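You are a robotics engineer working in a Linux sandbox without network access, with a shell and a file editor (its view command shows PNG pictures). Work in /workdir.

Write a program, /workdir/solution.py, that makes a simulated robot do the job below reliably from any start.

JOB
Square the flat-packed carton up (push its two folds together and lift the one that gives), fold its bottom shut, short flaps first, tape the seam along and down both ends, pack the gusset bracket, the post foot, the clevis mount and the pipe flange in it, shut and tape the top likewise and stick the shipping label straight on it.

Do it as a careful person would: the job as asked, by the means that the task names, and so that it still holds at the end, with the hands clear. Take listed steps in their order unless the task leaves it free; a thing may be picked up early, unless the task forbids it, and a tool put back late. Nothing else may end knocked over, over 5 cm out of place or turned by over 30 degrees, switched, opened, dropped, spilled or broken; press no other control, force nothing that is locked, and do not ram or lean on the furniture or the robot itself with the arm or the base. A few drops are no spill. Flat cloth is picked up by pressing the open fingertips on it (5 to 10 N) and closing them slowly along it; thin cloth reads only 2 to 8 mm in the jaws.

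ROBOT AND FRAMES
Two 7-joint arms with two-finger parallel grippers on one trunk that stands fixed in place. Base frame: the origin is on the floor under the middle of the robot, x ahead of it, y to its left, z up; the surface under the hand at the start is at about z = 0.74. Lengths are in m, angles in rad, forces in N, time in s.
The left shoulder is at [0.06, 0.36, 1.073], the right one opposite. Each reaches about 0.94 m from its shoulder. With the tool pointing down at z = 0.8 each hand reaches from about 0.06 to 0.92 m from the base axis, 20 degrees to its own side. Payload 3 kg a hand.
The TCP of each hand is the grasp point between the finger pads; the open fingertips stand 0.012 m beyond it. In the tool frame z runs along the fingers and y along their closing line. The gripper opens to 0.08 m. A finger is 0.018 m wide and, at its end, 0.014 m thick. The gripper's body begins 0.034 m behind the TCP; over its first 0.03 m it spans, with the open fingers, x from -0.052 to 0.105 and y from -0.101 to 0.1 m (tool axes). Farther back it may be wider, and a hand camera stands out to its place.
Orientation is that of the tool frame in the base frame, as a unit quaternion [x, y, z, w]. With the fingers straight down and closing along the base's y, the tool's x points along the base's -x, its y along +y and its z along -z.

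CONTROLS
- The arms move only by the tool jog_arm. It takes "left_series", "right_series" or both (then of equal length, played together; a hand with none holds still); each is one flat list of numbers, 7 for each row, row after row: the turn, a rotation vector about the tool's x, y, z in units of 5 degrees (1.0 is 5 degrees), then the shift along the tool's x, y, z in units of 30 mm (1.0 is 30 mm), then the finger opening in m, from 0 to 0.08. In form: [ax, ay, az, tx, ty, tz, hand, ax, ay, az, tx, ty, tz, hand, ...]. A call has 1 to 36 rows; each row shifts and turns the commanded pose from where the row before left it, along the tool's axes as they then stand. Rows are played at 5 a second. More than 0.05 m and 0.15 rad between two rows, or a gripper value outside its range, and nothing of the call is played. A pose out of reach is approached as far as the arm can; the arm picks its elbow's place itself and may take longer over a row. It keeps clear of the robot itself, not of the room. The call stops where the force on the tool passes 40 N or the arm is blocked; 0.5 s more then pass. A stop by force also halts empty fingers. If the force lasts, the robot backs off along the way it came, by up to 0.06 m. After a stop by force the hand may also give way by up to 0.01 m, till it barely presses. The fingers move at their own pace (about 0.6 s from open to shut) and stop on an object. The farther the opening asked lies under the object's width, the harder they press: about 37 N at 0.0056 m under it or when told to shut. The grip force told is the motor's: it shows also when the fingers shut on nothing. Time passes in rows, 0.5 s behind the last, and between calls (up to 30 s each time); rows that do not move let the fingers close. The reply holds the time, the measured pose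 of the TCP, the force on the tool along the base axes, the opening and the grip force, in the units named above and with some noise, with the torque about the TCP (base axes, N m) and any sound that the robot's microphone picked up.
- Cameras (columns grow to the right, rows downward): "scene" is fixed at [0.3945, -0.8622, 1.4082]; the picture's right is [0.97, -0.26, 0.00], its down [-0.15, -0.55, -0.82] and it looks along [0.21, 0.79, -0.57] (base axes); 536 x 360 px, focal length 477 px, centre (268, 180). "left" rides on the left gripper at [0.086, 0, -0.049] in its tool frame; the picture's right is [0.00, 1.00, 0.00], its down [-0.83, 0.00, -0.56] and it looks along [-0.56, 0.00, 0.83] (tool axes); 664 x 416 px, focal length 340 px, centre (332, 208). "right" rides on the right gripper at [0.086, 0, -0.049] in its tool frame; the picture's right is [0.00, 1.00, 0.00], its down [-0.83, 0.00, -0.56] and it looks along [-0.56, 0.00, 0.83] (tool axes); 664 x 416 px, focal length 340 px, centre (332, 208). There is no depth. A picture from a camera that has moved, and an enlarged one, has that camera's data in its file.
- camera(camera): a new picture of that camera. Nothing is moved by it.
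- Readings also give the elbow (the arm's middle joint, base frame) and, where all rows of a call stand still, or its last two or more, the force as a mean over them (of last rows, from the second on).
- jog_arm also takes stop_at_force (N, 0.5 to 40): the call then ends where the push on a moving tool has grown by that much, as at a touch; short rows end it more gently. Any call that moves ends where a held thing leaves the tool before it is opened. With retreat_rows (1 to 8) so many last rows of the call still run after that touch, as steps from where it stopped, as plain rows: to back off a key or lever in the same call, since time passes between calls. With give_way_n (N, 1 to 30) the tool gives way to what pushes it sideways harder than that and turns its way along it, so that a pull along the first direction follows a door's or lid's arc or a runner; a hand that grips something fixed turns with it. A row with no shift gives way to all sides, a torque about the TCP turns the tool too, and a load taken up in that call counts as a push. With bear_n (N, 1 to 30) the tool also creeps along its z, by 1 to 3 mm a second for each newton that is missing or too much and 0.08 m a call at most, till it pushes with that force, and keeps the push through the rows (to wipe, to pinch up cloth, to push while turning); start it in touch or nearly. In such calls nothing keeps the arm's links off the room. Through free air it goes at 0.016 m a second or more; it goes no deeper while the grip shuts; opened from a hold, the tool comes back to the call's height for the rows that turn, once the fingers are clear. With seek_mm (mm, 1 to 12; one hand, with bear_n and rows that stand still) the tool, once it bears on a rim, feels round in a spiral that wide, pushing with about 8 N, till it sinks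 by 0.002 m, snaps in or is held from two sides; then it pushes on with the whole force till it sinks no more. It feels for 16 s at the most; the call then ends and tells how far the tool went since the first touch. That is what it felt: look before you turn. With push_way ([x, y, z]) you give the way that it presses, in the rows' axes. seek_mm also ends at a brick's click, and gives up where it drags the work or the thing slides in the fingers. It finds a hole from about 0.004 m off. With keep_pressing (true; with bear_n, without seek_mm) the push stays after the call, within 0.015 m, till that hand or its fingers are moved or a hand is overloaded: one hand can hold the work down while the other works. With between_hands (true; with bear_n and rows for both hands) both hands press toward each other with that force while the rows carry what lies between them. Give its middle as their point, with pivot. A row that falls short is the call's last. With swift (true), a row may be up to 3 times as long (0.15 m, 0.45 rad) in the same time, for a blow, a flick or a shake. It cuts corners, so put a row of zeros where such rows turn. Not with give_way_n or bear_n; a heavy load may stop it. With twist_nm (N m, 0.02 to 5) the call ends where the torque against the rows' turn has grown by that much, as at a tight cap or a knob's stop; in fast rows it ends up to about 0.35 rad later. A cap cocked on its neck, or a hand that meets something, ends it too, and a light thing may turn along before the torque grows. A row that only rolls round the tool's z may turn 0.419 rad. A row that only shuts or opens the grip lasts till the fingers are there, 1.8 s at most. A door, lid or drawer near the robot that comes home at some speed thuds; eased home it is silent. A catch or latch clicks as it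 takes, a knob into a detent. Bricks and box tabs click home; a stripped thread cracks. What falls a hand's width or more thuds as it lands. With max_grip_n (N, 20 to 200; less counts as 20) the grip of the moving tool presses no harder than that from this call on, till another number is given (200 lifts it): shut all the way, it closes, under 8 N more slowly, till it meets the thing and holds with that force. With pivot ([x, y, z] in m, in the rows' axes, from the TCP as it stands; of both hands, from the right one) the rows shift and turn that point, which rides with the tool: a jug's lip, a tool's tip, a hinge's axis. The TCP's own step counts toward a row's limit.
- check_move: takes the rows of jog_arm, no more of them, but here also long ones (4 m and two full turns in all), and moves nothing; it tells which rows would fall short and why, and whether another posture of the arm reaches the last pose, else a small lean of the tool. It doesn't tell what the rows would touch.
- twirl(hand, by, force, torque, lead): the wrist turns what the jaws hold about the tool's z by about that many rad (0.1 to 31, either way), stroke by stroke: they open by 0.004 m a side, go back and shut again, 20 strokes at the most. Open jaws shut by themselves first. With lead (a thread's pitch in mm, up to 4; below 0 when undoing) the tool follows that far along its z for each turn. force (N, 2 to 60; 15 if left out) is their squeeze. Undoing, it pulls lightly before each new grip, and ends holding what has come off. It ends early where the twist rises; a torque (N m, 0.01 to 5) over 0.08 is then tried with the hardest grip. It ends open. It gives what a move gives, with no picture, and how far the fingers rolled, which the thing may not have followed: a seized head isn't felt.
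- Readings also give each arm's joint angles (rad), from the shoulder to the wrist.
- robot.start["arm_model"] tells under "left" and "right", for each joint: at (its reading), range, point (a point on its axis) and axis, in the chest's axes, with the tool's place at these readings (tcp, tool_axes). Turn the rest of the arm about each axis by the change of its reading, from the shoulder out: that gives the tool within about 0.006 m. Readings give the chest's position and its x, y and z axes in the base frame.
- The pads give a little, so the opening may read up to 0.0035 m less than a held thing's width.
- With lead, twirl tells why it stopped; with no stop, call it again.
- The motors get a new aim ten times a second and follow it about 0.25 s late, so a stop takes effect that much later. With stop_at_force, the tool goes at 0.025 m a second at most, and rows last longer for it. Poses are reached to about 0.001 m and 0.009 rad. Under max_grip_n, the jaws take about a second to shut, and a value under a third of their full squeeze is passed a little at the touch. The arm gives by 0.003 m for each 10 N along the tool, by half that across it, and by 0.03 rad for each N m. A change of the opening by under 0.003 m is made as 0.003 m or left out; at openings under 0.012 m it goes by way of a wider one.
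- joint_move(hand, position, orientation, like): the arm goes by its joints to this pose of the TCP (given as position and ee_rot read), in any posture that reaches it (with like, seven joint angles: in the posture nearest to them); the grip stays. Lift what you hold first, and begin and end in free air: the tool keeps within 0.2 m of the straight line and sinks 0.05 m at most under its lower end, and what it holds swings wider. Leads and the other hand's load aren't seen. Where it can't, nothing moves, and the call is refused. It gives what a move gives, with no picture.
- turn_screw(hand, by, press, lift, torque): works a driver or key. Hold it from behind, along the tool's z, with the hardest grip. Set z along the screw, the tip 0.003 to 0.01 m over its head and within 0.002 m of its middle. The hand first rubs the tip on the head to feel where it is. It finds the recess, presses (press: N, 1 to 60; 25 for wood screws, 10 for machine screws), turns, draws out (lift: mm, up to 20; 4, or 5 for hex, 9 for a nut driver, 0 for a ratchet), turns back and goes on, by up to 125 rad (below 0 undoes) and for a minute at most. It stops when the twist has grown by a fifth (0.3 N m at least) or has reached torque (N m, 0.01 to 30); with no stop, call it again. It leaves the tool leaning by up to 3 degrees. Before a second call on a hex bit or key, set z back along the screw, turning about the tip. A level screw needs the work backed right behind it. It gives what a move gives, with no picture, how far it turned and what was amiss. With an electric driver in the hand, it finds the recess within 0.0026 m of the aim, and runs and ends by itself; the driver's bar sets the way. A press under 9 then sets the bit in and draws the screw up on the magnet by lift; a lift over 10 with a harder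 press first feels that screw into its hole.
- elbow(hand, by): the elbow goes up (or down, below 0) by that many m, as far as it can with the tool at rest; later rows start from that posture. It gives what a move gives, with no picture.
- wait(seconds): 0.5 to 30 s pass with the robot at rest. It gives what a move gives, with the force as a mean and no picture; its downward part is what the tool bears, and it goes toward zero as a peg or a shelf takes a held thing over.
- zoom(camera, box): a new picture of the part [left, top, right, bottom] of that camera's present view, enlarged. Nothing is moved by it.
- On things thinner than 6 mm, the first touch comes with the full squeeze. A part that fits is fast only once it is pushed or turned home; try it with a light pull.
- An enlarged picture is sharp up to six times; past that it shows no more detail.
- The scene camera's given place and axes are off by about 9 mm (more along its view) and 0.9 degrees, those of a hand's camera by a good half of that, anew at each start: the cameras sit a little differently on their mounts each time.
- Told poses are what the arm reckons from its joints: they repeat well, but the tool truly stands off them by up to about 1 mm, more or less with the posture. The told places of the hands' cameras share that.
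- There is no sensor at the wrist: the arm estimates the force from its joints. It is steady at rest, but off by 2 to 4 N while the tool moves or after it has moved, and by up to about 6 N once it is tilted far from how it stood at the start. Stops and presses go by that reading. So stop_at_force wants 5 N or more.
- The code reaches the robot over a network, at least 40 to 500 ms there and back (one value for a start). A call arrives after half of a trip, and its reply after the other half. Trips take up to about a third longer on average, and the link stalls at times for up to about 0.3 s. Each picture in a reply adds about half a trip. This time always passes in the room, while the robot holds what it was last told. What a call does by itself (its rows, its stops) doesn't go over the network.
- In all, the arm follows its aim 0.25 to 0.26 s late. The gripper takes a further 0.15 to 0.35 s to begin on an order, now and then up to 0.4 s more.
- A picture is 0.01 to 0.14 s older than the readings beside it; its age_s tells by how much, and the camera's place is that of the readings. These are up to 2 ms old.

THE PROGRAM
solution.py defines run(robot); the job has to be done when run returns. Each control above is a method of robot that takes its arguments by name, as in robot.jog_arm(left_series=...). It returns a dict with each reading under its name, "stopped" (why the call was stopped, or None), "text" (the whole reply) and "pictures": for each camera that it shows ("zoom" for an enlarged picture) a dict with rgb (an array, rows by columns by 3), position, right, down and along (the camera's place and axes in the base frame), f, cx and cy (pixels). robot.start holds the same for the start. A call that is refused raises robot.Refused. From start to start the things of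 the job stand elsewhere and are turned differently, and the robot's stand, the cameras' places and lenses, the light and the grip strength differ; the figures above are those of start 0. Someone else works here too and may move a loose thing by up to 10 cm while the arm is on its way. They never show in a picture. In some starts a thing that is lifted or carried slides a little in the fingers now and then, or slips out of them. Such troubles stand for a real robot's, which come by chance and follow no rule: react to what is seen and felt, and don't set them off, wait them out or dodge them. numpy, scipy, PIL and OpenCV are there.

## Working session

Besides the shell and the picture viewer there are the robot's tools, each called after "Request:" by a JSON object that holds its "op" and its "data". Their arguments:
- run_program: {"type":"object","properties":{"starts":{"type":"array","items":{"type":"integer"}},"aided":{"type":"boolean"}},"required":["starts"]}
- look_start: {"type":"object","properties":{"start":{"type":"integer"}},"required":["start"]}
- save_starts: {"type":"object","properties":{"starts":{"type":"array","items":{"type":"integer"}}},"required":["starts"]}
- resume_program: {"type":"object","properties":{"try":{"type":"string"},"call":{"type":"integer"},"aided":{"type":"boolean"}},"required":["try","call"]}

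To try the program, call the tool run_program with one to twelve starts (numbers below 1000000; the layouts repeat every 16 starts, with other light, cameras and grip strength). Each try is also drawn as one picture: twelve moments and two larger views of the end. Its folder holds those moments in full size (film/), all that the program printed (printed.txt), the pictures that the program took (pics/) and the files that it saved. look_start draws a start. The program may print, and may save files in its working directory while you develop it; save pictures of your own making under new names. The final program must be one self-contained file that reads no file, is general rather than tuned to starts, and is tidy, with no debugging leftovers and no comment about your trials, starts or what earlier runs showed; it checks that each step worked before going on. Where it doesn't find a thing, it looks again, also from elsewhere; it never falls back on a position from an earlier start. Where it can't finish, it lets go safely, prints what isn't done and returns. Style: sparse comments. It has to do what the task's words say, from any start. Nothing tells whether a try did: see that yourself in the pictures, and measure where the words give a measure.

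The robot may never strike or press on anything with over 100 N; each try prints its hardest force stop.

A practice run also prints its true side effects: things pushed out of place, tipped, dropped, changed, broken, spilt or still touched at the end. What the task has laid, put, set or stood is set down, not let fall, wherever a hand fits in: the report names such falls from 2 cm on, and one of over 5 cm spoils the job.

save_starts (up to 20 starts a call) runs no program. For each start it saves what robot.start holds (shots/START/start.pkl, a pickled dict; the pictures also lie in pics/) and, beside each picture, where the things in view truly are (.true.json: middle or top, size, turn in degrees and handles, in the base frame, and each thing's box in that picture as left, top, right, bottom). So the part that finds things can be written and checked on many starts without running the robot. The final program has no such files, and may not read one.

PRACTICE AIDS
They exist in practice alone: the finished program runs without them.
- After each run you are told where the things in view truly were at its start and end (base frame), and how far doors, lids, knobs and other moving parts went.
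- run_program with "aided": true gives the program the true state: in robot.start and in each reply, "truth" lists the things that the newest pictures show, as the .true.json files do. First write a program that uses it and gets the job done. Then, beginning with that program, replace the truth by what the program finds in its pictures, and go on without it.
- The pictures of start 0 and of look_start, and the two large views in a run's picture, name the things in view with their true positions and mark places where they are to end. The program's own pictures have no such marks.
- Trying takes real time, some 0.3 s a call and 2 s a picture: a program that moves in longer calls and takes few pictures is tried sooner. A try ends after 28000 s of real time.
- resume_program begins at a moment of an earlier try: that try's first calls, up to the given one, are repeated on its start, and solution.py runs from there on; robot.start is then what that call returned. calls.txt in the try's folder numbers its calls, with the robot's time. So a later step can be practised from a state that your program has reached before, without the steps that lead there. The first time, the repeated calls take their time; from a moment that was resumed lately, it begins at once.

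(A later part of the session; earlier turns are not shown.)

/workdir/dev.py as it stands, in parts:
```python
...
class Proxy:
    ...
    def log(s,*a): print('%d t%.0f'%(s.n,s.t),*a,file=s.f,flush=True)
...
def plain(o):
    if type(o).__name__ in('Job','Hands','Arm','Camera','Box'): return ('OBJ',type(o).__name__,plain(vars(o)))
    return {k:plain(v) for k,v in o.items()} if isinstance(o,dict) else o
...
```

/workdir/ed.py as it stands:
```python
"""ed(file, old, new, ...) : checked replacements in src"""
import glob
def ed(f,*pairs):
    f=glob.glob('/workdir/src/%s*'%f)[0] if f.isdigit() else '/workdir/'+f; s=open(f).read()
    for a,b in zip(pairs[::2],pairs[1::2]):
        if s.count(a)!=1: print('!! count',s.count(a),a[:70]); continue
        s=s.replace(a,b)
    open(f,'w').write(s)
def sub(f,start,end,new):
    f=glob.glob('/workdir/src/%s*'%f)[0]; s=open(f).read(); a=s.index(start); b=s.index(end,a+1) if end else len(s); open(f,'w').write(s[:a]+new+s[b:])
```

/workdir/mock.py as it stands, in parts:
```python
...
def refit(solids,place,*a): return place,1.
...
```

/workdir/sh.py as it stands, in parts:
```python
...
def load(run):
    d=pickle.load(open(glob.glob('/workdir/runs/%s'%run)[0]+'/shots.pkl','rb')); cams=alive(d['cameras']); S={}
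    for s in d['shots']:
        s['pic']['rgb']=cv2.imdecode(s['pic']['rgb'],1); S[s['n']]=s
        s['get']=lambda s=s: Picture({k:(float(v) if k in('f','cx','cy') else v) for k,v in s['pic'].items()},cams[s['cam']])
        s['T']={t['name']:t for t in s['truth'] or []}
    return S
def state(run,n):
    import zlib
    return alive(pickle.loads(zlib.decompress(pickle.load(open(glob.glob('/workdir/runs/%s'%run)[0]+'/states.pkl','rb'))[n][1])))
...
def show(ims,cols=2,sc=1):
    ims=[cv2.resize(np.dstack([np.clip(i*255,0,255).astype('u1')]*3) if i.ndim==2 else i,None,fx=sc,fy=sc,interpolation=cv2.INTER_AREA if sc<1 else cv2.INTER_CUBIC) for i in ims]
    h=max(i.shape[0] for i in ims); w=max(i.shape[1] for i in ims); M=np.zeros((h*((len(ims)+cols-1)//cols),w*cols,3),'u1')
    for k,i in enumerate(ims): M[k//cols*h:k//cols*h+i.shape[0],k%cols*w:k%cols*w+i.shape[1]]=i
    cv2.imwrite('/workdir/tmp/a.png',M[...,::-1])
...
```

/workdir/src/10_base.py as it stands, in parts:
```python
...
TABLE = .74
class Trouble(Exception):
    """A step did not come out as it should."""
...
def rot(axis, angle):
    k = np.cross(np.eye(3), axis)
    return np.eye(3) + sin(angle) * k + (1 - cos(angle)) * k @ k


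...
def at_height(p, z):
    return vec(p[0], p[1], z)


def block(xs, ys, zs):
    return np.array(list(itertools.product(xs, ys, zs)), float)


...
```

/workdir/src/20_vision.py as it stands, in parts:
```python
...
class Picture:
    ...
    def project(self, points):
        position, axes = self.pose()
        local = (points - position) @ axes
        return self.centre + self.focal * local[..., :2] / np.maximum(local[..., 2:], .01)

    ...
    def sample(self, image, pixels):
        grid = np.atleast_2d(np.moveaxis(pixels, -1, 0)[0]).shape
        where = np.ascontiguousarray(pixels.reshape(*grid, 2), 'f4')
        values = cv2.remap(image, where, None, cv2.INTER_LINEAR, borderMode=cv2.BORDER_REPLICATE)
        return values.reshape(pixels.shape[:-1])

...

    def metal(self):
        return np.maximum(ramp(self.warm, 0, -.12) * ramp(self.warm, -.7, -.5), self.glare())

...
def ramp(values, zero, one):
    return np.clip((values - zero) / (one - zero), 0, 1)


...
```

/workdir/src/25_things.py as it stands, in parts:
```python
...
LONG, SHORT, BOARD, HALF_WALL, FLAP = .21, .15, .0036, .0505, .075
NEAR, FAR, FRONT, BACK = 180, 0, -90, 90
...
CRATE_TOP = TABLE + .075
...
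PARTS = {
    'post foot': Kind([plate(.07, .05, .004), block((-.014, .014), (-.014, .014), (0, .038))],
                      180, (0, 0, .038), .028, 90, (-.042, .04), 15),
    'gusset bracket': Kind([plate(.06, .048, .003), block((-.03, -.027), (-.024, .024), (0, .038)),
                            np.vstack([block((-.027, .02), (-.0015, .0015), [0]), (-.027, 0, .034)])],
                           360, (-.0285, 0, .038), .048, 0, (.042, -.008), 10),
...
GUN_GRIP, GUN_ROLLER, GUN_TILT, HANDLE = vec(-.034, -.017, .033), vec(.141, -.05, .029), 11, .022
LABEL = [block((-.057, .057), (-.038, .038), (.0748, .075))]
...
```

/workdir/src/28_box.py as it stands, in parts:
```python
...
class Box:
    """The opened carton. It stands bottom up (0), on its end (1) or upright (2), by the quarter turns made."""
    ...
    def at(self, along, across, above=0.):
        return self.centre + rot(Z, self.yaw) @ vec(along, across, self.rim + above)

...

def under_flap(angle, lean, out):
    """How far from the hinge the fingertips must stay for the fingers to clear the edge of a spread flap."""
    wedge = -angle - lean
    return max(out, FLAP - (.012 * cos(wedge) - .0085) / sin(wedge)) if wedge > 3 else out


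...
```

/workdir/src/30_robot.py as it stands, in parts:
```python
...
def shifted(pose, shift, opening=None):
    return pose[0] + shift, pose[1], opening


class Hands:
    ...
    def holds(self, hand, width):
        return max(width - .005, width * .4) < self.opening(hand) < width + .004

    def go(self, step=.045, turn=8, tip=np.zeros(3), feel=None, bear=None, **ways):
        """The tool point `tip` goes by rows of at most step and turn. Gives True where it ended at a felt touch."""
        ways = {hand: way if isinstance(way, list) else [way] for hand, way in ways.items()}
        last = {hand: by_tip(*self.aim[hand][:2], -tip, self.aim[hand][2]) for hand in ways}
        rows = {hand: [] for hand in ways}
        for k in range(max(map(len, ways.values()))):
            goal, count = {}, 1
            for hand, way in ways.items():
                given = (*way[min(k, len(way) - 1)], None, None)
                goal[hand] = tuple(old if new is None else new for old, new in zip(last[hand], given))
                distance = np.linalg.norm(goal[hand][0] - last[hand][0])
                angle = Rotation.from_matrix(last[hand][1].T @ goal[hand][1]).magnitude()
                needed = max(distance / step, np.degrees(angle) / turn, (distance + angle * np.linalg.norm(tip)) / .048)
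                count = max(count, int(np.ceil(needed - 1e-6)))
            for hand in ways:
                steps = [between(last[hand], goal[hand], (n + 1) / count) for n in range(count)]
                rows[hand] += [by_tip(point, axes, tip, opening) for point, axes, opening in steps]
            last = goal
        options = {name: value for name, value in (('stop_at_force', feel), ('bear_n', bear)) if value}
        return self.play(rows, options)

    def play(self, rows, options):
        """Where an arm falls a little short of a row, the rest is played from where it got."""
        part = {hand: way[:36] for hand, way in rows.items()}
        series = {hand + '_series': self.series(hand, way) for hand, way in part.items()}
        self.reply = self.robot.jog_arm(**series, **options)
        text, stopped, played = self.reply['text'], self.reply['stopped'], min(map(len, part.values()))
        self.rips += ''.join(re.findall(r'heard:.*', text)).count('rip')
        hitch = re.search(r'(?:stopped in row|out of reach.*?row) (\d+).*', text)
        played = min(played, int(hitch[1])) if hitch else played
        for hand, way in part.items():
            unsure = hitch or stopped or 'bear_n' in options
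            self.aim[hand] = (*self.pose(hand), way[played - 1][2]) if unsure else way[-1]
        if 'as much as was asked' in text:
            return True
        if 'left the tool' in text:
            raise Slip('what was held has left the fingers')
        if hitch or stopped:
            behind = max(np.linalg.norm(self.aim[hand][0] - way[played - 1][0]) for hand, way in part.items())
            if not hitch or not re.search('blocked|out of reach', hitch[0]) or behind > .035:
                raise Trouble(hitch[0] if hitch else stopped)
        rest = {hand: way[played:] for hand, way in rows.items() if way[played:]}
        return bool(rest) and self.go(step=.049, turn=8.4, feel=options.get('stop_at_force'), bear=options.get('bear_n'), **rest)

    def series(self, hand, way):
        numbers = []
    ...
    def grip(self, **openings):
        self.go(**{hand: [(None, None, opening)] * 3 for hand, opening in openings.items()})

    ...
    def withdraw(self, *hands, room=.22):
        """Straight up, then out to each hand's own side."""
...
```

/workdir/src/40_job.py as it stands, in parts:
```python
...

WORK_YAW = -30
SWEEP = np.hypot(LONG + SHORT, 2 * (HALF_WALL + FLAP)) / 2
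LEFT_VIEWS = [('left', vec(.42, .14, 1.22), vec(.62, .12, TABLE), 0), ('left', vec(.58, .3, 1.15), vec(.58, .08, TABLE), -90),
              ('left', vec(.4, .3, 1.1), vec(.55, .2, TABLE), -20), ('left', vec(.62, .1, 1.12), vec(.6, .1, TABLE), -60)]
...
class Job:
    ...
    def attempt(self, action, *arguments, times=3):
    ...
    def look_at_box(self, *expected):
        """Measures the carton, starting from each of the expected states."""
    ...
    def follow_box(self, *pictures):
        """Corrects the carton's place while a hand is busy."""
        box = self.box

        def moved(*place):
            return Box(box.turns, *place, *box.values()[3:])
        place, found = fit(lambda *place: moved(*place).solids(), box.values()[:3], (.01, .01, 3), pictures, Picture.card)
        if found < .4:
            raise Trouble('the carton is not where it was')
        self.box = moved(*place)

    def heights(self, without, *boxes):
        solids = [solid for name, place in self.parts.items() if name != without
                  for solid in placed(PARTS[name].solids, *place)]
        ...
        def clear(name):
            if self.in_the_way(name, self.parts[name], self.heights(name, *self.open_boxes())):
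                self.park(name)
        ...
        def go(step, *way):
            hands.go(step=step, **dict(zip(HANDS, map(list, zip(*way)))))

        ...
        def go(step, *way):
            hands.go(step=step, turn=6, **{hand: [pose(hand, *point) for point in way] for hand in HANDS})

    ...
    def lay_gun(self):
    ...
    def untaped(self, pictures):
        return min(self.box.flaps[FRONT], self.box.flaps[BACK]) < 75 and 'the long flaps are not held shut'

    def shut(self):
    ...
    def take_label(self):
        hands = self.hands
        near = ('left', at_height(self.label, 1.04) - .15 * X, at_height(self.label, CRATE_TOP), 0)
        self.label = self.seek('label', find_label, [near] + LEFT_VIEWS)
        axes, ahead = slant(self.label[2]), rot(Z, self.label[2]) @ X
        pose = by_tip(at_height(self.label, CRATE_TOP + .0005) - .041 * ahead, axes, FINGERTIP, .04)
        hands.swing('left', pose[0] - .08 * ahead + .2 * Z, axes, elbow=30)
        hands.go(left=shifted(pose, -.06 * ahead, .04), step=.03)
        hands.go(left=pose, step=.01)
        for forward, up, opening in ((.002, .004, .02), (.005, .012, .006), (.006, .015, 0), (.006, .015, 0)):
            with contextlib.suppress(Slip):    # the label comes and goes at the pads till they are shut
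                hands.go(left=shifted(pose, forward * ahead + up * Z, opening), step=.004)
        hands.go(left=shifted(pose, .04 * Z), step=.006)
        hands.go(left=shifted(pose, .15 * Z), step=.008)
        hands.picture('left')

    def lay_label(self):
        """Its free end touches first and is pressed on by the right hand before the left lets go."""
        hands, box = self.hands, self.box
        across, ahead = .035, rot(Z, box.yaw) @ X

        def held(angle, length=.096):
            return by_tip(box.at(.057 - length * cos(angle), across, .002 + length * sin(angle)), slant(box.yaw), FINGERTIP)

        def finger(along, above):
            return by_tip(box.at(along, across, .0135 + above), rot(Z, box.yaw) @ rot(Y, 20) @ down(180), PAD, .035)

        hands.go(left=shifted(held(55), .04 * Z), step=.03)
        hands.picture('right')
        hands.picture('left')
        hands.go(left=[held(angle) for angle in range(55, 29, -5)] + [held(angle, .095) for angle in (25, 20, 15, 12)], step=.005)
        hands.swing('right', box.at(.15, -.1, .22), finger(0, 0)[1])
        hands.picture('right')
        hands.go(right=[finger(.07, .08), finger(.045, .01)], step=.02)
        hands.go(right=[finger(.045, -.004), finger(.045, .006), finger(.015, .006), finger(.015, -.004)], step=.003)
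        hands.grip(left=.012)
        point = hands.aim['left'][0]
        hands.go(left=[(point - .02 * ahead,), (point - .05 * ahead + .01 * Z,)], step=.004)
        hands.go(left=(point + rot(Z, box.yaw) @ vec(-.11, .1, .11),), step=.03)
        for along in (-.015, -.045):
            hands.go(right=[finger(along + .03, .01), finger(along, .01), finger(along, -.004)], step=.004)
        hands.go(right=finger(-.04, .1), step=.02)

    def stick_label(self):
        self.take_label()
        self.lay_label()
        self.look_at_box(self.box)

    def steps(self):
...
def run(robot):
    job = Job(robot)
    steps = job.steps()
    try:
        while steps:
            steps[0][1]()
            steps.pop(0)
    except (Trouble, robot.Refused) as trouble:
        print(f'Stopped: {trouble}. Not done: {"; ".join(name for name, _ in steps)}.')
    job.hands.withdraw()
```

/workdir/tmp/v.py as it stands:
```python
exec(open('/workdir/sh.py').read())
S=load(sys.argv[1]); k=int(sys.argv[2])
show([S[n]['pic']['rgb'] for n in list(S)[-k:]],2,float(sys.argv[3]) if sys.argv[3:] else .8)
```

Request:
{"op": "resume_program", "data": {"try": "058_start15", "call": 214}}

```text
start 15: the program ran to its end; ended at 449 s after 33 calls; force stops 0; side effects: none; picture: runs/067_start15/film.png
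truly, at the start (base frame, m): flat-packed carton middle [0.596, -0.159, 0.742], turned -114.0 degrees; gusset bracket middle [0.486, 0.034, 0.759], turned 119.0 degrees; flat-packed carton inside top [0.556, -0.141, 0.818], turned -114.0 degrees; post foot middle [0.481, 0.147, 0.759], turned 0.0 degrees; clevis mount middle [0.57, 0.084, 0.759], turned -72.0 degrees; pipe flange middle [0.592, 0.173, 0.758], turned 0.0 degrees; shipping label middle [0.697, 0.101, 0.815], turned -81.0 degrees; flat-packed carton back wall middle [0.534, -0.296, 0.751], turned to 178.0 degrees (shut 90.0, open 0.0); flat-packed carton back bottom flap middle [0.453, -0.259, 0.751], turned to 0.0 degrees (shut 90.0, open 0.0); flat-packed carton right wall middle [0.522, -0.323, 0.744], turned to 2.0 degrees (shut 90.0, open 0.0); flat-packed carton right bottom flap middle [0.445, -0.288, 0.744], turned to -0.0 degrees (shut 90.0, open 0.0); flat-packed carton back top flap middle [0.615, -0.333, 0.751], turned to 0.0 degrees (shut 90.0, open 0.0); small crate middle [0.66, 0.38, 0.777], turned 1.0 degrees; flat-packed carton right top flap middle [0.599, -0.358, 0.744], turned to -0.0 degrees (shut 90.0, open 0.0); flat-packed carton front bottom flap middle [0.516, -0.122, 0.742], turned to 0.0 degrees (shut 90.0, open 0.0); flat-packed carton left wall middle [0.609, -0.132, 0.748], turned to 2.0 degrees (shut 90.0, open 0.0)
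truly, at the end (base frame, m): flat-packed carton middle [0.566, -0.25, 0.866], turned -27.0 degrees; gusset bracket middle [0.441, 0.225, 0.759], turned 180.0 degrees; flat-packed carton inside top [0.601, -0.182, 0.911], turned -27.0 degrees; clevis mount middle [0.522, 0.225, 0.759], turned 0.0 degrees; pipe flange middle [0.592, 0.173, 0.758], turned 0.0 degrees; shipping label middle [0.697, 0.101, 0.815], turned -81.0 degrees; flat-packed carton right bottom flap middle [0.666, -0.213, 0.913], turned to 89.9 degrees (shut 90.0, open 0.0); flat-packed carton left bottom flap middle [0.542, -0.153, 0.913], turned to 89.9 degrees (shut 90.0, open 0.0); flat-packed carton right wall middle [0.699, -0.232, 0.866], turned to 87.4 degrees (shut 90.0, open 0.0); flat-packed carton left wall middle [0.509, -0.134, 0.866], turned to 87.4 degrees (shut 90.0, open 0.0); flat-packed carton front bottom flap middle [0.583, -0.216, 0.917], turned to 90.2 degrees (shut 90.0, open 0.0); flat-packed carton back bottom flap middle [0.624, -0.15, 0.917], turned to 90.2 degrees (shut 90.0, open 0.0); flat-packed carton back wall middle [0.642, -0.116, 0.866], turned to 92.6 degrees (shut 90.0, open 0.0); red tape gun middle [0.623, -0.492, 0.769], turned -7.0 degrees; flat-packed carton right top flap middle [0.698, -0.232, 0.782], turned to 0.7 degrees (shut 90.0, open 0.0); flat-packed carton left top flap middle [0.508, -0.134, 0.782], turned to -1.1 degrees (shut 90.0, open 0.0)
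truly, parts that move: flat-packed carton back wall turns from 90 (shut) to 0 (open) degrees: 178 at the start, 92.6 to 178 on the way, 92.6 at the end; flat-packed carton back bottom flap turns from 90 (shut) to 0 (open) degrees: 0 at the start, 0 to 90.3 on the way, 90.2 at the end; flat-packed carton right wall turns from 90 (shut) to 0 (open) degrees: 2 at the start, 2 to 87.4 on the way, 87.4 at the end; flat-packed carton right bottom flap turns from 90 (shut) to 0 (open) degrees: -0 at the start, -0 to 90 on the way, 89.9 at the end; flat-packed carton back top flap turns from 90 (shut) to 0 (open) degrees: 0 at the start, 0 to 0.9 on the way, 0.9 at the end; flat-packed carton right top flap turns from 90 (shut) to 0 (open) degrees: -0 at the start, -0 to 0.7 on the way, 0.7 at the end; flat-packed carton front bottom flap turns from 90 (shut) to 0 (open) degrees: 0 at the start, 0 to 90.3 on the way, 90.2 at the end; flat-packed carton left wall turns from 90 (shut) to 0 (open) degrees: 2 at the start, 2 to 87.4 on the way, 87.4 at the end
```

```bash
cd /workdir && cut -c1-150 runs/067_start15/log.txt | tail -18; python3 tmp/v.py '067*' 2 .8
```

```text
218 t386   T roll [104  -1  20] shift [1 0 0] F [ 4  0 -7] [-1 -1 10] open 22.0
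219 t388   > heard: rip
219 t388   T press_on_top [101   0  17] shift [1 0 0] F [ 5 -1  0] [-1 -1  9] open 22.0
220 t391   > heard: rip, rip
220 t391   T roll [49 -1 16] shift [1 0 0] F [6 0 3] [ 0 -1  9] open 22.0
223 t403   > heard: rip, rip, rip, rip
223 t403   T roll [-94  -1  15] shift [1 0 0] F [ 5 -1 -4] [-4  2  7] open 22.0
224 t408   T roll [-122   -1   -6] shift [1 0 0] F [ 3  0 -7] [-1  2  6] open 22.0
225 t409   > heard: rip
225 t409   T press_on_wall [-115   -1   -6] shift [1 0 0] F [-1 -1 -8] [1 2 6] open 22.0
226 t410   T press_on_wall [-110    0   -6] shift [6 0 0] F [-4 -1 -7] [2 2 6] open 22.5
227 t412   > heard: rip
227 t412   T roll [-108    1  -42] shift [8 0 0] F [-2 -1 -6] [3 2 5] open 23.0
228 t415   T roll [-109   -2  -43] shift [8 0 0] F [  2  -1 -10] [-1  3  7] open 22.8
229 t416   T roll [-143   -1  -38] shift [8 0 0] F [ 5 -1 -8] [0 2 6] open 22.8
230 t419   > heard: snap
230 t419 put_gun_back
246 t447 DONE
```

View /workdir/tmp/a.png

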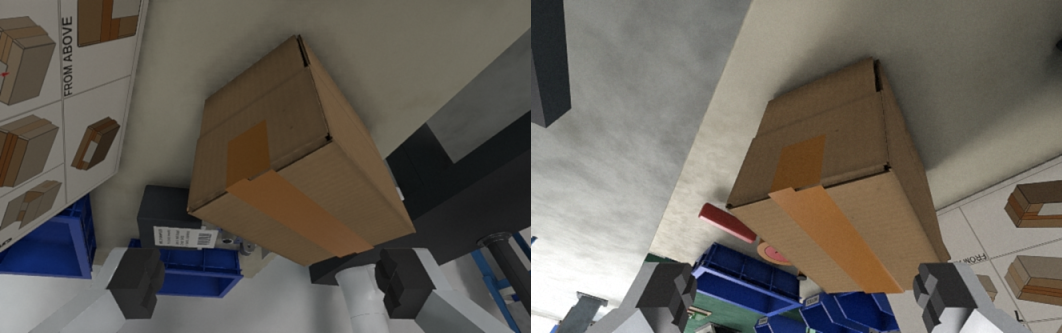

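```bash
cd /workdir && cat > tmp/c1.py <<'E'
exec(open('/workdir/sh.py').read())
S=load('058_start14')
for n,s in S.items():
    if n>200: print(n,s['cam'],s['where'][:3],end=' ; ')
E
python3 tmp/c1.py; ls runs | tail -30 | tr '\n' ' '
```

```text
203 right ['side_view', 'shut_and_tape', 'attempt'] ; 204 left ['shut_and_tape', 'attempt', 'work_on_box'] ; 207 right ['seek', 'take_gun', 'attempt'] ; 211 right ['take_gun', 'attempt', 'shut_and_tape'] ; 215 right ['shut_and_tape', 'attempt', 'work_on_box'] ; 218 right ['raise_gun', 'shut_and_tape', 'attempt'] ; 236 right ['shut_and_tape', 'attempt', 'work_on_box'] ; 240 right ['put_gun_back', 'shut_and_tape', 'attempt'] ; 250 right ['side_view', 'side_views', 'look_at_box'] ; 253 left ['side_view', 'side_views', 'look_at_box'] ; 254 right ['side_views', 'look_at_box', 'attempt'] ; 269 right ['side_view', 'side_views', 'look_at_box'] ; 272 left ['side_view', 'side_views', 'look_at_box'] ; 273 right ['side_views', 'look_at_box', 'attempt'] ; 288 right ['side_view', 'side_views', 'look_at_box'] ; 291 left ['side_view', 'side_views', 'look_at_box'] ; 292 right ['side_views', 'look_at_box', 'attempt'] ; 303 right ['side_view', 'side_views', 'look_at_box'] ; 306 left ['side_view', 'side_views', 'look_at_box'] ; 307 right ['side_views', 'look_at_box', 'attempt'] ; 317 right ['side_view', 'side_views', 'look_at_box'] ; 320 left ['side_view', 'side_views', 'look_at_box'] ; 321 right ['side_views', 'look_at_box', 'attempt'] ; 324 left ['take_part', 'pack_part', 'attempt'] ; 326 left ['take_part', 'pack_part', 'attempt'] ; 329 right ['pack_part', 'attempt', 'handle'] ; 340 left ['take_part', 'pack_part', 'attempt'] ; 342 left ['take_part', 'pack_part', 'attempt'] ; 345 right ['pack_part', 'attempt', 'handle'] ; 356 left ['take_part',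 'pack_part', 'attempt'] ; 358 left ['take_part', 'pack_part', 'attempt'] ; 361 right ['pack_part', 'attempt', 'handle'] ; 372 left ['take_part', 'pack_part', 'attempt'] ; 374 left ['take_part', 'pack_part', 'attempt'] ; 377 right ['pack_part', 'attempt', 'handle'] ; 388 right ['side_view', 'side_views', 'look_at_box'] ; 391 left ['side_view', 'side_views', 'look_at_box'] ; 392 right ['side_views', 'look_at_box', 'pack'] ; 402 right ['side_view', 'side_views', 'look_at_box'] ; 405 left ['side_view', 'side_views', 'look_at_box'] ; 406 right ['side_views', 'look_at_box', 'attempt'] ; 422 right ['side_view', 'shut_and_tape', 'attempt'] ; 423 left ['shut_and_tape', 'attempt', 'work_on_box'] ; 426 right ['seek', 'take_gun', 'attempt'] ; 430 right ['take_gun', 'attempt', 'shut_and_tape'] ; 434 right ['shut_and_tape', 'attempt', 'work_on_box'] ; 437 right ['raise_gun', 'shut_and_tape', 'attempt'] ; 455 right ['shut_and_tape', 'attempt', 'work_on_box'] ; 459 right ['put_gun_back', 'shut_and_tape', 'attempt'] ; 469 right ['side_view', 'side_views', 'look_at_box'] ; 472 left ['side_view', 'side_views', 'look_at_box'] ; 473 right ['side_views', 'look_at_box', 'attempt'] ; 476 left ['seek', 'take_label', 'stick_label'] ; 484 left ['take_label', 'stick_label'] ; 486 right ['lay_label', 'stick_label'] ; 487 left ['lay_label', 'stick_label'] ; 490 right ['lay_label', 'stick_label'] ; 502 right ['side_view', 'side_views', 'look_at_box'] ; 505 left ['side_view', 'side_views', 'look_at_box'] ; 506 right ['side_views', 'look_at_box', 'stick_label'] ; 053_start14 053_start2 053_start5 053_start8 053_start9 054_start1 054_start12 054_start14 054_start15 054_start2 054_start3 054_start4 054_start7 054_start8 054_start9 055_start4 056_start2 057_start15 058_start14 058_start15 058_start7 059_start15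 060_start15 061_start15 062_start15 063_start15 064_start15 065_start15 066_start15 067_start15 
```

```bash
cd /workdir && cat > tmp/c1.py <<'E'
exec(open('/workdir/sh.py').read())
S=load('058_start14')
show([S[n]['pic']['rgb'] for n in (253,254,391,392,472,473,484,486,487,490,505,506)],3,.75)
E
python3 tmp/c1.py
```

```text
(no output)
```

View /workdir/tmp/a.png

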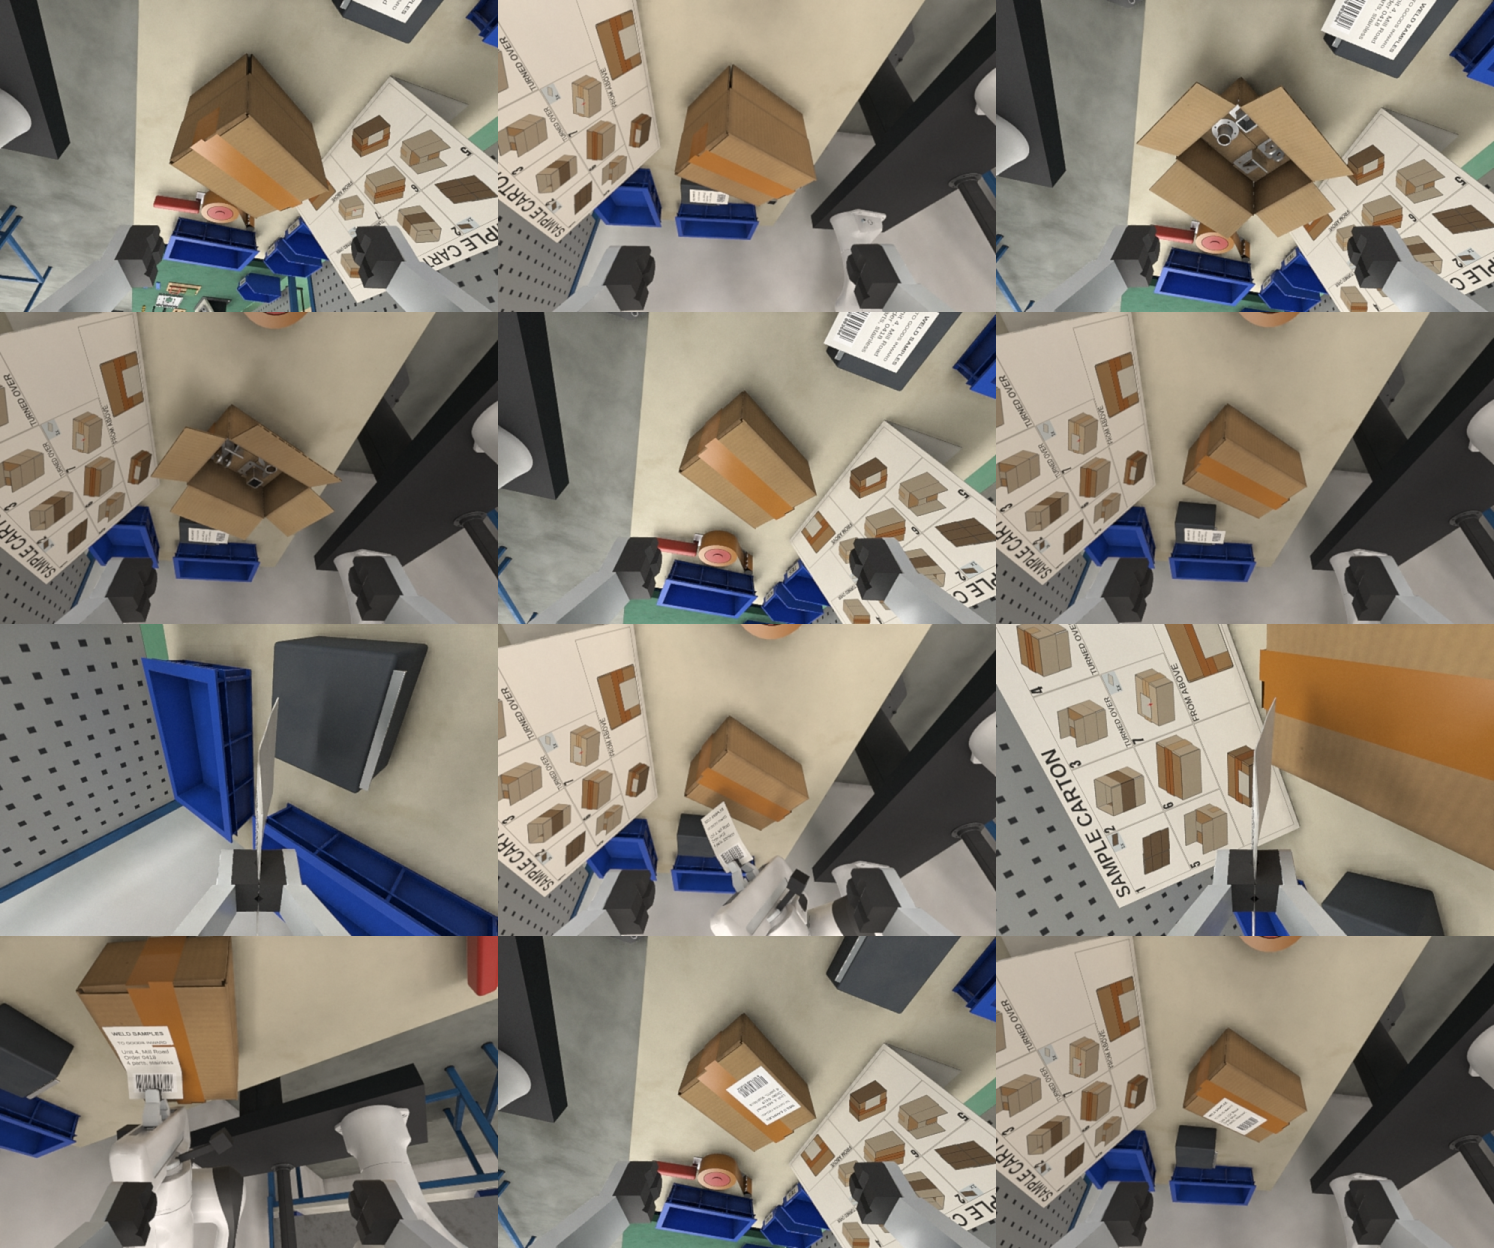

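```bash
cd /workdir && cat > tmp/c1.py <<'E'
exec(open('/workdir/sh.py').read())
S=load('058_start14')
a=S[254]['pic']['rgb'][0:150,90:240]; b=S[505]['pic']['rgb'][120:290,230:440]
show([cv2.resize(a,None,fx=4,fy=4,interpolation=cv2.INTER_CUBIC),cv2.resize(b,None,fx=3.5,fy=3.5,interpolation=cv2.INTER_CUBIC)],2,1)
print({k:v for k,v in S[505]['T']['shipping label'].items()}); print(S[505]['box'])
E
python3 tmp/c1.py
```

```text
{'name': 'shipping label', 'centre': [0.596, -0.146, 0.845], 'size': [0.076, 0.114, 0.0], 'yaw': -120.0, 'tilt': 0, 'foot_top_z': [0.845, 0.845]}
(2, np.float64(0.5791684593420693), np.float64(-0.1764900931806803), np.float64(-30.677630289679694), np.float64(94.46687127085802), np.float64(89.61248247160536), np.float64(89.47169943586785), np.float64(92.28741243653158), np.float64(93.04105169309045))
```

View /workdir/tmp/a.png

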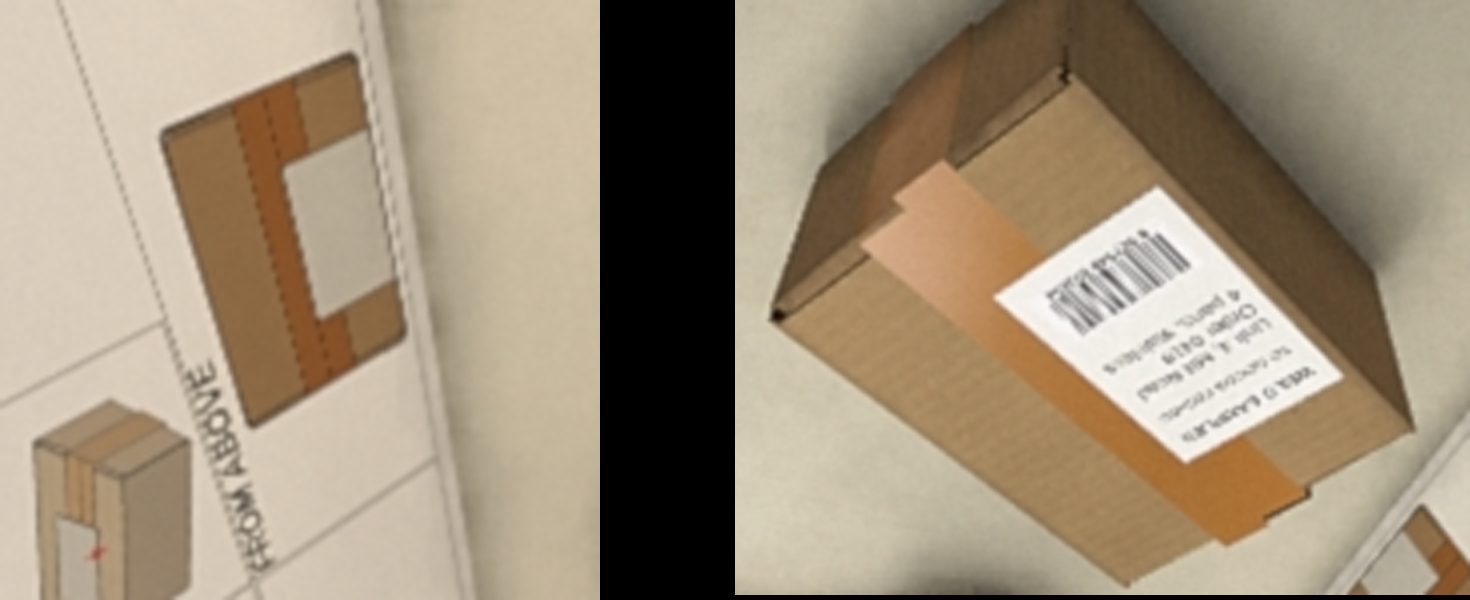

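```bash
cd /workdir && cat > tmp/c2.py <<'E'
exec(open('/workdir/sh.py').read())
def rows(p,pts):
    px=p.project(pts); f=np.stack([p.sample(p.warm,px),p.sample(p.red,px)],-1)
    return np.median(f[:,3:6],1)-np.median(f[:,[0,1,2,6,7,8]],1)
for d in sorted(glob.glob('/workdir/runs/05[38]*')+glob.glob('/workdir/runs/06[3-7]*')):
    r=d.split('/')[-1]
    try: S=load(r)
    except Exception as e: continue
    L=open(d+'/log.txt').read()
    for m in re.finditer(r'^(\d+) t\d+ look_at_box (\d) \[([^]]*)\] \[([^]]*)\]',L,re.M):
        n=int(m[1]); v=[float(x) for x in (m[3]+' '+m[4]).split()]; b=Box(int(m[2]),*v)
        if b.turns==1 or min(b.flaps[FRONT],b.flaps[BACK])<75 or n not in S or n-1 not in S: continue
        A=(-.055,-.045,-.036,-.01,0,.01,.036,.045,.055)
        far=np.array([[b.at(.1086,a,-z) for a in A] for z in (.015,.022,.03)]); near=np.array([[b.at(-.1086,a,-z) for a in A] for z in (.015,.022,.03)])
        top=np.array([[b.at(x,a,.002) for a in A] for x in np.linspace(-.09,.09,5)])
        pl,pr=S[n-1]['get'](),S[n]['get']()
        f=lambda a:' '.join('%3d/%-3d'%tuple(x) for x in (a*100).round())
        print(r[:3],r[9:],n,'far',f(rows(pr,far)),'near',f(rows(pl,near)),'topR',f(rows(pr,top)))
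E
python3 tmp/c2.py
```

```text
053 0 248 far  12/9    11/9    12/9   near  22/11   21/11   18/10  topR  48/18   50/18   52/19   51/19   51/19 
053 0 459 far  15/8    12/7    11/7   near   1/4     1/3     1/4   topR  55/20   55/20   55/21   55/20   53/20 
053 0 492 far  15/8    14/8    13/9   near   1/4     1/3     0/3   topR  54/19  -17/-7  -19/-7  -20/-7   53/20 
053 10 232 far  20/11   19/10   19/10  near  34/14   32/14   33/14  topR  47/18   48/18   47/17   49/18   50/18 
053 10 443 far  15/8    11/8    12/8   near  16/9    15/8    12/7   topR  53/19   53/19   54/19   53/19   53/19 
053 10 476 far  17/9    11/8    10/7   near  16/9    12/8    12/8   topR  53/19  -23/-9  -24/-9  -25/-9   54/19 
053 12 220 far   9/8     8/7     8/7   near  12/8    12/7    10/7   topR  50/18   49/18   51/18   53/19   53/19 
053 5 270 far  19/11   18/10   15/10  near  31/13   28/12   29/14  topR  52/18   54/19   53/19   54/20   54/19 
053 5 495 far  15/9    13/8    11/8   near  13/9    10/8    11/8   topR  57/20   56/20   56/20   56/19   59/19 
053 5 528 far  18/10   16/9    13/9   near  11/7    10/6     9/7   topR  59/20  -24/-9  -24/-9  -23/-8   58/19 
053 8 235 far  -2/-1   -2/-1   -2/-1  near  -3/0    12/5    20/9   topR  26/11   11/2     1/0     0/0   -17/-9 
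053 8 259 far   0/0     1/0     1/0   near  24/10   25/9    22/8   topR  25/10   19/8     2/1     0/1   -18/-9 
058 14 254 far  32/14   30/15   29/14  near  29/13   27/11   24/11  topR  48/18   48/18   48/18   50/19   50/18 
058 14 473 far  14/8    13/7    12/8   near  10/6     9/6     8/7   topR  53/19   53/19   54/19   52/19   53/19 
058 14 506 far  14/9    15/9    12/8   near   9/7     7/6     8/6   topR  54/19  -24/-9  -24/-9  -24/-9   55/19 
058 15 248 far   1/1     0/-1    0/0   near  -2/0    -4/0     4/0   topR  29/11    0/0    -3/-1    0/0    -6/-4 
058 15 272 far   1/0     0/1     0/0   near  -3/0    -6/-1   -2/-1  topR   2/0     1/1     1/1    -1/0    -4/-3 
058 15 296 far   1/0     0/0     0/0   near   1/0    -7/-2    5/1   topR   2/0     1/0    -1/0    -1/-2   -4/-2 
058 7 256 far  19/10   16/9    16/8   near  34/14   33/14   32/15  topR  52/18   54/19   54/18   54/19   53/19 
058 7 488 far  14/8    12/8    12/8   near  20/10   16/9    13/8   topR  56/19   57/20   56/19   55/19   57/20 
065 15 247 far  42/17   43/16   46/17  near   1/0     1/1     1/0   topR  33/15   34/15   33/16   36/16   38/17 
066 15 247 far  38/16   38/15   40/16  near   2/0     1/0     1/1   topR  35/16   34/15   34/16   36/17   39/17 
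```

```bash
cd /workdir && sed -i 's/p.sample(p.warm,px),p.sample(p.red,px)/p.sample(p.light,px),p.sample(p.red,px)/' tmp/c2.py && python3 tmp/c2.py | cut -c1-75 && cat > tmp/c1.py <<'E'
exec(open('/workdir/sh.py').read())
S=load('053_start0')
show([S[n]['pic']['rgb'][80:300,200:460] for n in (247,458)],2,2)
E
python3 tmp/c1.py
```

```text
053 0 248 far   8/9     8/9     8/9   near   5/11    6/11    9/10  topR -10
053 0 459 far  10/8    11/7    12/7   near  25/4    24/3    25/4   topR -15
053 0 492 far  10/8    10/8    10/9   near  26/4    25/3    25/3   topR -15
053 10 232 far   2/11    3/10    4/10  near  -3/14   -3/14   -3/14  topR -1
053 10 443 far  13/8    12/8    12/8   near   9/9    11/8    12/7   topR -1
053 10 476 far  12/9    11/8    11/7   near   8/9    12/8    13/8   topR -1
053 12 220 far   9/8    10/7    10/7   near  15/8    15/7    16/7   topR -1
053 5 270 far   4/11    4/10    6/10  near   0/13    2/12    1/14  topR -10
053 5 495 far  11/9    11/8    12/8   near  13/9    15/8    15/8   topR -15
053 5 528 far  10/10    9/9     9/9   near  15/7    16/6    17/7   topR -16
053 8 235 far   7/-1    6/-1    7/-1  near  25/0     3/5    33/9   topR  -9
053 8 259 far   1/0     1/0     1/0   near   7/10   32/9    36/8   topR  -9
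058 14 254 far  -4/14   -4/15   -3/14  near   3/13    6/11    8/11  topR -1
058 14 473 far   7/8     8/7     9/8   near  17/6    18/6    17/7   topR -1
058 14 506 far   8/9     7/9     8/8   near  17/7    17/6    17/6   topR -1
058 15 248 far  28/1    22/-1   19/0   near  60/0    71/0    73/0   topR -2
058 15 272 far  21/0    14/1     9/0   near  68/0    73/-1   81/-1  topR   
058 15 296 far  20/0    15/0    10/0   near  61/0    73/-2   73/1   topR   
058 7 256 far   5/10    6/9     6/8   near  -3/14   -2/14   -2/15  topR -13
058 7 488 far  13/8    13/8    11/8   near   5/10    5/9     6/8   topR -13
065 15 247 far  -7/17   -6/16   -9/17  near  -1/0    -2/1     0/0   topR  -
066 15 247 far  -7/16   -5/15   -8/16  near  -2/0    -1/0    -1/1   topR  -
```

View /workdir/tmp/a.png

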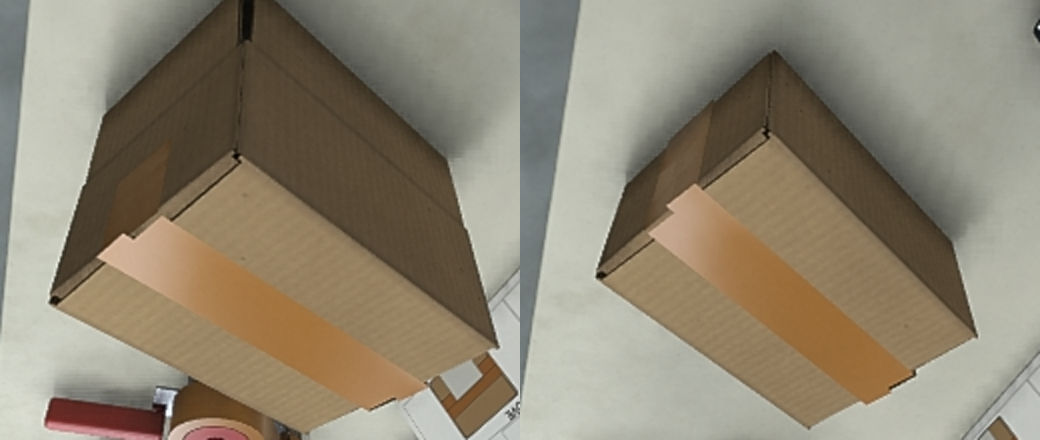

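```bash
cd /workdir && python3 - <<'E'
from ed import *
ed('28','''def under_flap(''','''def tape_shows(picture, box, spots):
    """For each spot (along, above) on the carton's centre line, whether it is redder or shinier than the card beside it."""
    lanes = -.01, 0, .01, -.05, -.04, .04, .05
    pixels = picture.project(np.array([[box.at(along, across, above) for across in lanes] for along, above in spots]))
    red, light = (np.median(values[:, :3], axis=1) - np.median(values[:, 3:], axis=1)
                  for values in (picture.sample(image, pixels) for image in (picture.red, picture.light)))
    return red + .15 * np.clip(light, 0, .25) > .05


def under_flap(''')
ed('40','''        return min(self.box.flaps[FRONT], self.box.flaps[BACK]) < 75 and 'the long flaps are not held shut'
''','''        box = self.box
        if min(box.flaps[FRONT], box.flaps[BACK]) < 75:
            return 'the long flaps are not held shut'
        seam = [(along, .002) for along in np.linspace(-.09, .09, 7)]
        if not np.any([tape_shows(picture, box, seam) for picture in pictures], axis=0).all():
            return 'the seam is not taped all along'
        for picture, end in zip(pictures, (-1, 1)):
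            if tape_shows(picture, box, [(end * (LONG / 2 + BOARD), -below) for below in (.015, .022, .03)]).sum() < 2:
                return 'the tape does not go down both ends'
        return None
''',
"""        hands.go(left=shifted(pose, .15 * Z), step=.008)
        hands.picture('left')
""","""        hands.go(left=shifted(pose, .15 * Z), step=.008)
        if refit(LABEL, self.label, [hands.picture('left')], Picture.paper)[1] > .5:
            hands.grip(left=.04)
            raise Trouble('the label is still on its feeder')
""",
"""        self.take_label()
        self.lay_label()
        self.look_at_box(self.box)
""","""        self.attempt(self.take_label)
        self.lay_label()
        pictures, box = self.look_at_box(self.box), self.box
        label = [LABEL[0] + (box.rim + .002 - CRATE_TOP) * Z]
        place, found = refit(label, (*box.at(0, LABEL_ACROSS)[:2], box.yaw), pictures, Picture.plain, (16, 10, 6, 4, 3))
        if found < .5 or abs(place[2] - box.yaw) > 6:
            raise Trouble('the label does not lie straight on the carton')

    def let_go(self):
        \"\"\"Puts down a gun that is still held, and takes both hands clear.\"\"\"
        hands = self.hands
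        with contextlib.suppress(Trouble):
            hands.withdraw()
        with contextlib.suppress(Trouble):
            if self.gun_rest is not None and hands.holds('right', HANDLE) and hands.aim['right'][2] == 0:
                self.lay_gun()
                hands.withdraw()
""",
"across, ahead = .035, rot(Z, box.yaw) @ X","across, ahead = LABEL_ACROSS, rot(Z, box.yaw) @ X",
"WORK_YAW = -30\n","WORK_YAW = -30\nLABEL_ACROSS = .035\n",
"    job.hands.withdraw()","    job.let_go()")
ed('20','''    def metal(self):''','''    def plain(self):
        return ramp(self.warm, .35, .05)

    def metal(self):''')
ed('30','''feel=None, bear=None, **ways):''','''feel=None, bear=None, hitches=0, **ways):''',
"return self.play(rows, options)","return self.play(rows, options, hitches)",
"def play(self, rows, options):","def play(self, rows, options, hitches):",
"or behind > .035:","or behind > .035 or hitches > 5:",
"""        return bool(rest) and self.go(step=.049, turn=8.4, feel=options.get('stop_at_force'), bear=options.get('bear_n'), **rest)
""","""        return bool(rest) and self.go(step=.049, turn=8.4, feel=options.get('stop_at_force'), bear=options.get('bear_n'),
                                      hitches=hitches + bool(hitch), **rest)
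""")
E
cat > tmp/c3.py <<'E'
exec(open('/workdir/sh.py').read())
for r in ('053_start0','053_start5','053_start10','058_start14'):
    S=load(r); L=open(glob.glob('/workdir/runs/'+r)[0]+'/log.txt').read()
    for n,s in S.items():
        if s['where'][0]=='take_label':
            st=state(r,[k for k,v in pickle.load(open('/workdir/runs/%s/states.pkl'%r,'rb')).items() if v[0]=='lay_label'][0])
            print(r,'feeder',refit(LABEL,st.label,[s['get']()],Picture.paper)[1])
    for m in re.finditer(r'^(\d+) t\d+ look_at_box (\d) \[([^]]*)\] \[([^]]*)\]',L,re.M):
        n=int(m[1]); v=[float(x) for x in (m[3]+' '+m[4]).split()]; b=Box(int(m[2]),*v)
        if n in S and S[n]['where'][2]=='stick_label':
            P=[S[n-1]['get'](),S[n]['get']()]
            place,f=refit([LABEL[0]+(b.rim+.002-CRATE_TOP)*Z],(*b.at(0,.035)[:2],b.yaw),P,Picture.plain,(16,10,6,4,3))
            print(' label',place.round(3),f,b.yaw,S[n-1]['T']['shipping label']['centre'],S[n-1]['T']['shipping label']['yaw'],(rot(Z,b.yaw).T@(at_height(place,0)-b.centre)).round(3))
        if n in S and S[n]['where'][2]=='pack':
            for p in [S[n-1]['get'](),S[n]['get']()]:
                print(' parts',[round(float(p.sample(p.plain(),p.project(at_height(b.at(*k.slot),TABLE+.03)+block(np.linspace(-.015,.015,7),np.linspace(-.015,.015,7),[0]))).mean()),2) for k in PARTS.values()])
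E
python3 tmp/c3.py
```

```text
053_start0 feeder 0.0
 parts [0.71, 0.7, 0.77, 0.77]
 parts [0.79, 0.75, 0.74, 0.51]
 label [  0.597  -0.149 -29.552] 0.8547008547008547 -30.0 [0.597, -0.15, 0.845] -120.0 [-0.002  0.035  0.   ]
053_start5 feeder 0.0
 parts [0.73, 0.72, 0.84, 0.76]
 parts [0.62, 0.92, 0.8, 0.61]
 label [  0.593  -0.147 -30.359] 0.5775862068965517 -31.0 [0.594, -0.147, 0.845] -121.0 [-0.006  0.034  0.   ]
053_start10 feeder 0.0
 parts [0.63, 0.47, 0.78, 0.68]
 parts [0.72, 0.87, 0.84, 0.57]
 label [  0.603  -0.147 -28.725] 0.5775862068965517 -29.0 [0.606, -0.147, 0.845] -119.0 [-0.005  0.033  0.   ]
058_start14 feeder 0.0
 parts [0.76, 0.6, 0.86, 0.78]
 parts [0.59, 0.83, 0.81, 0.55]
 label [  0.595  -0.146 -29.926] 0.5789473684210527 -31.0 [0.596, -0.146, 0.845] -120.0 [-0.002  0.034  0.   ]
```

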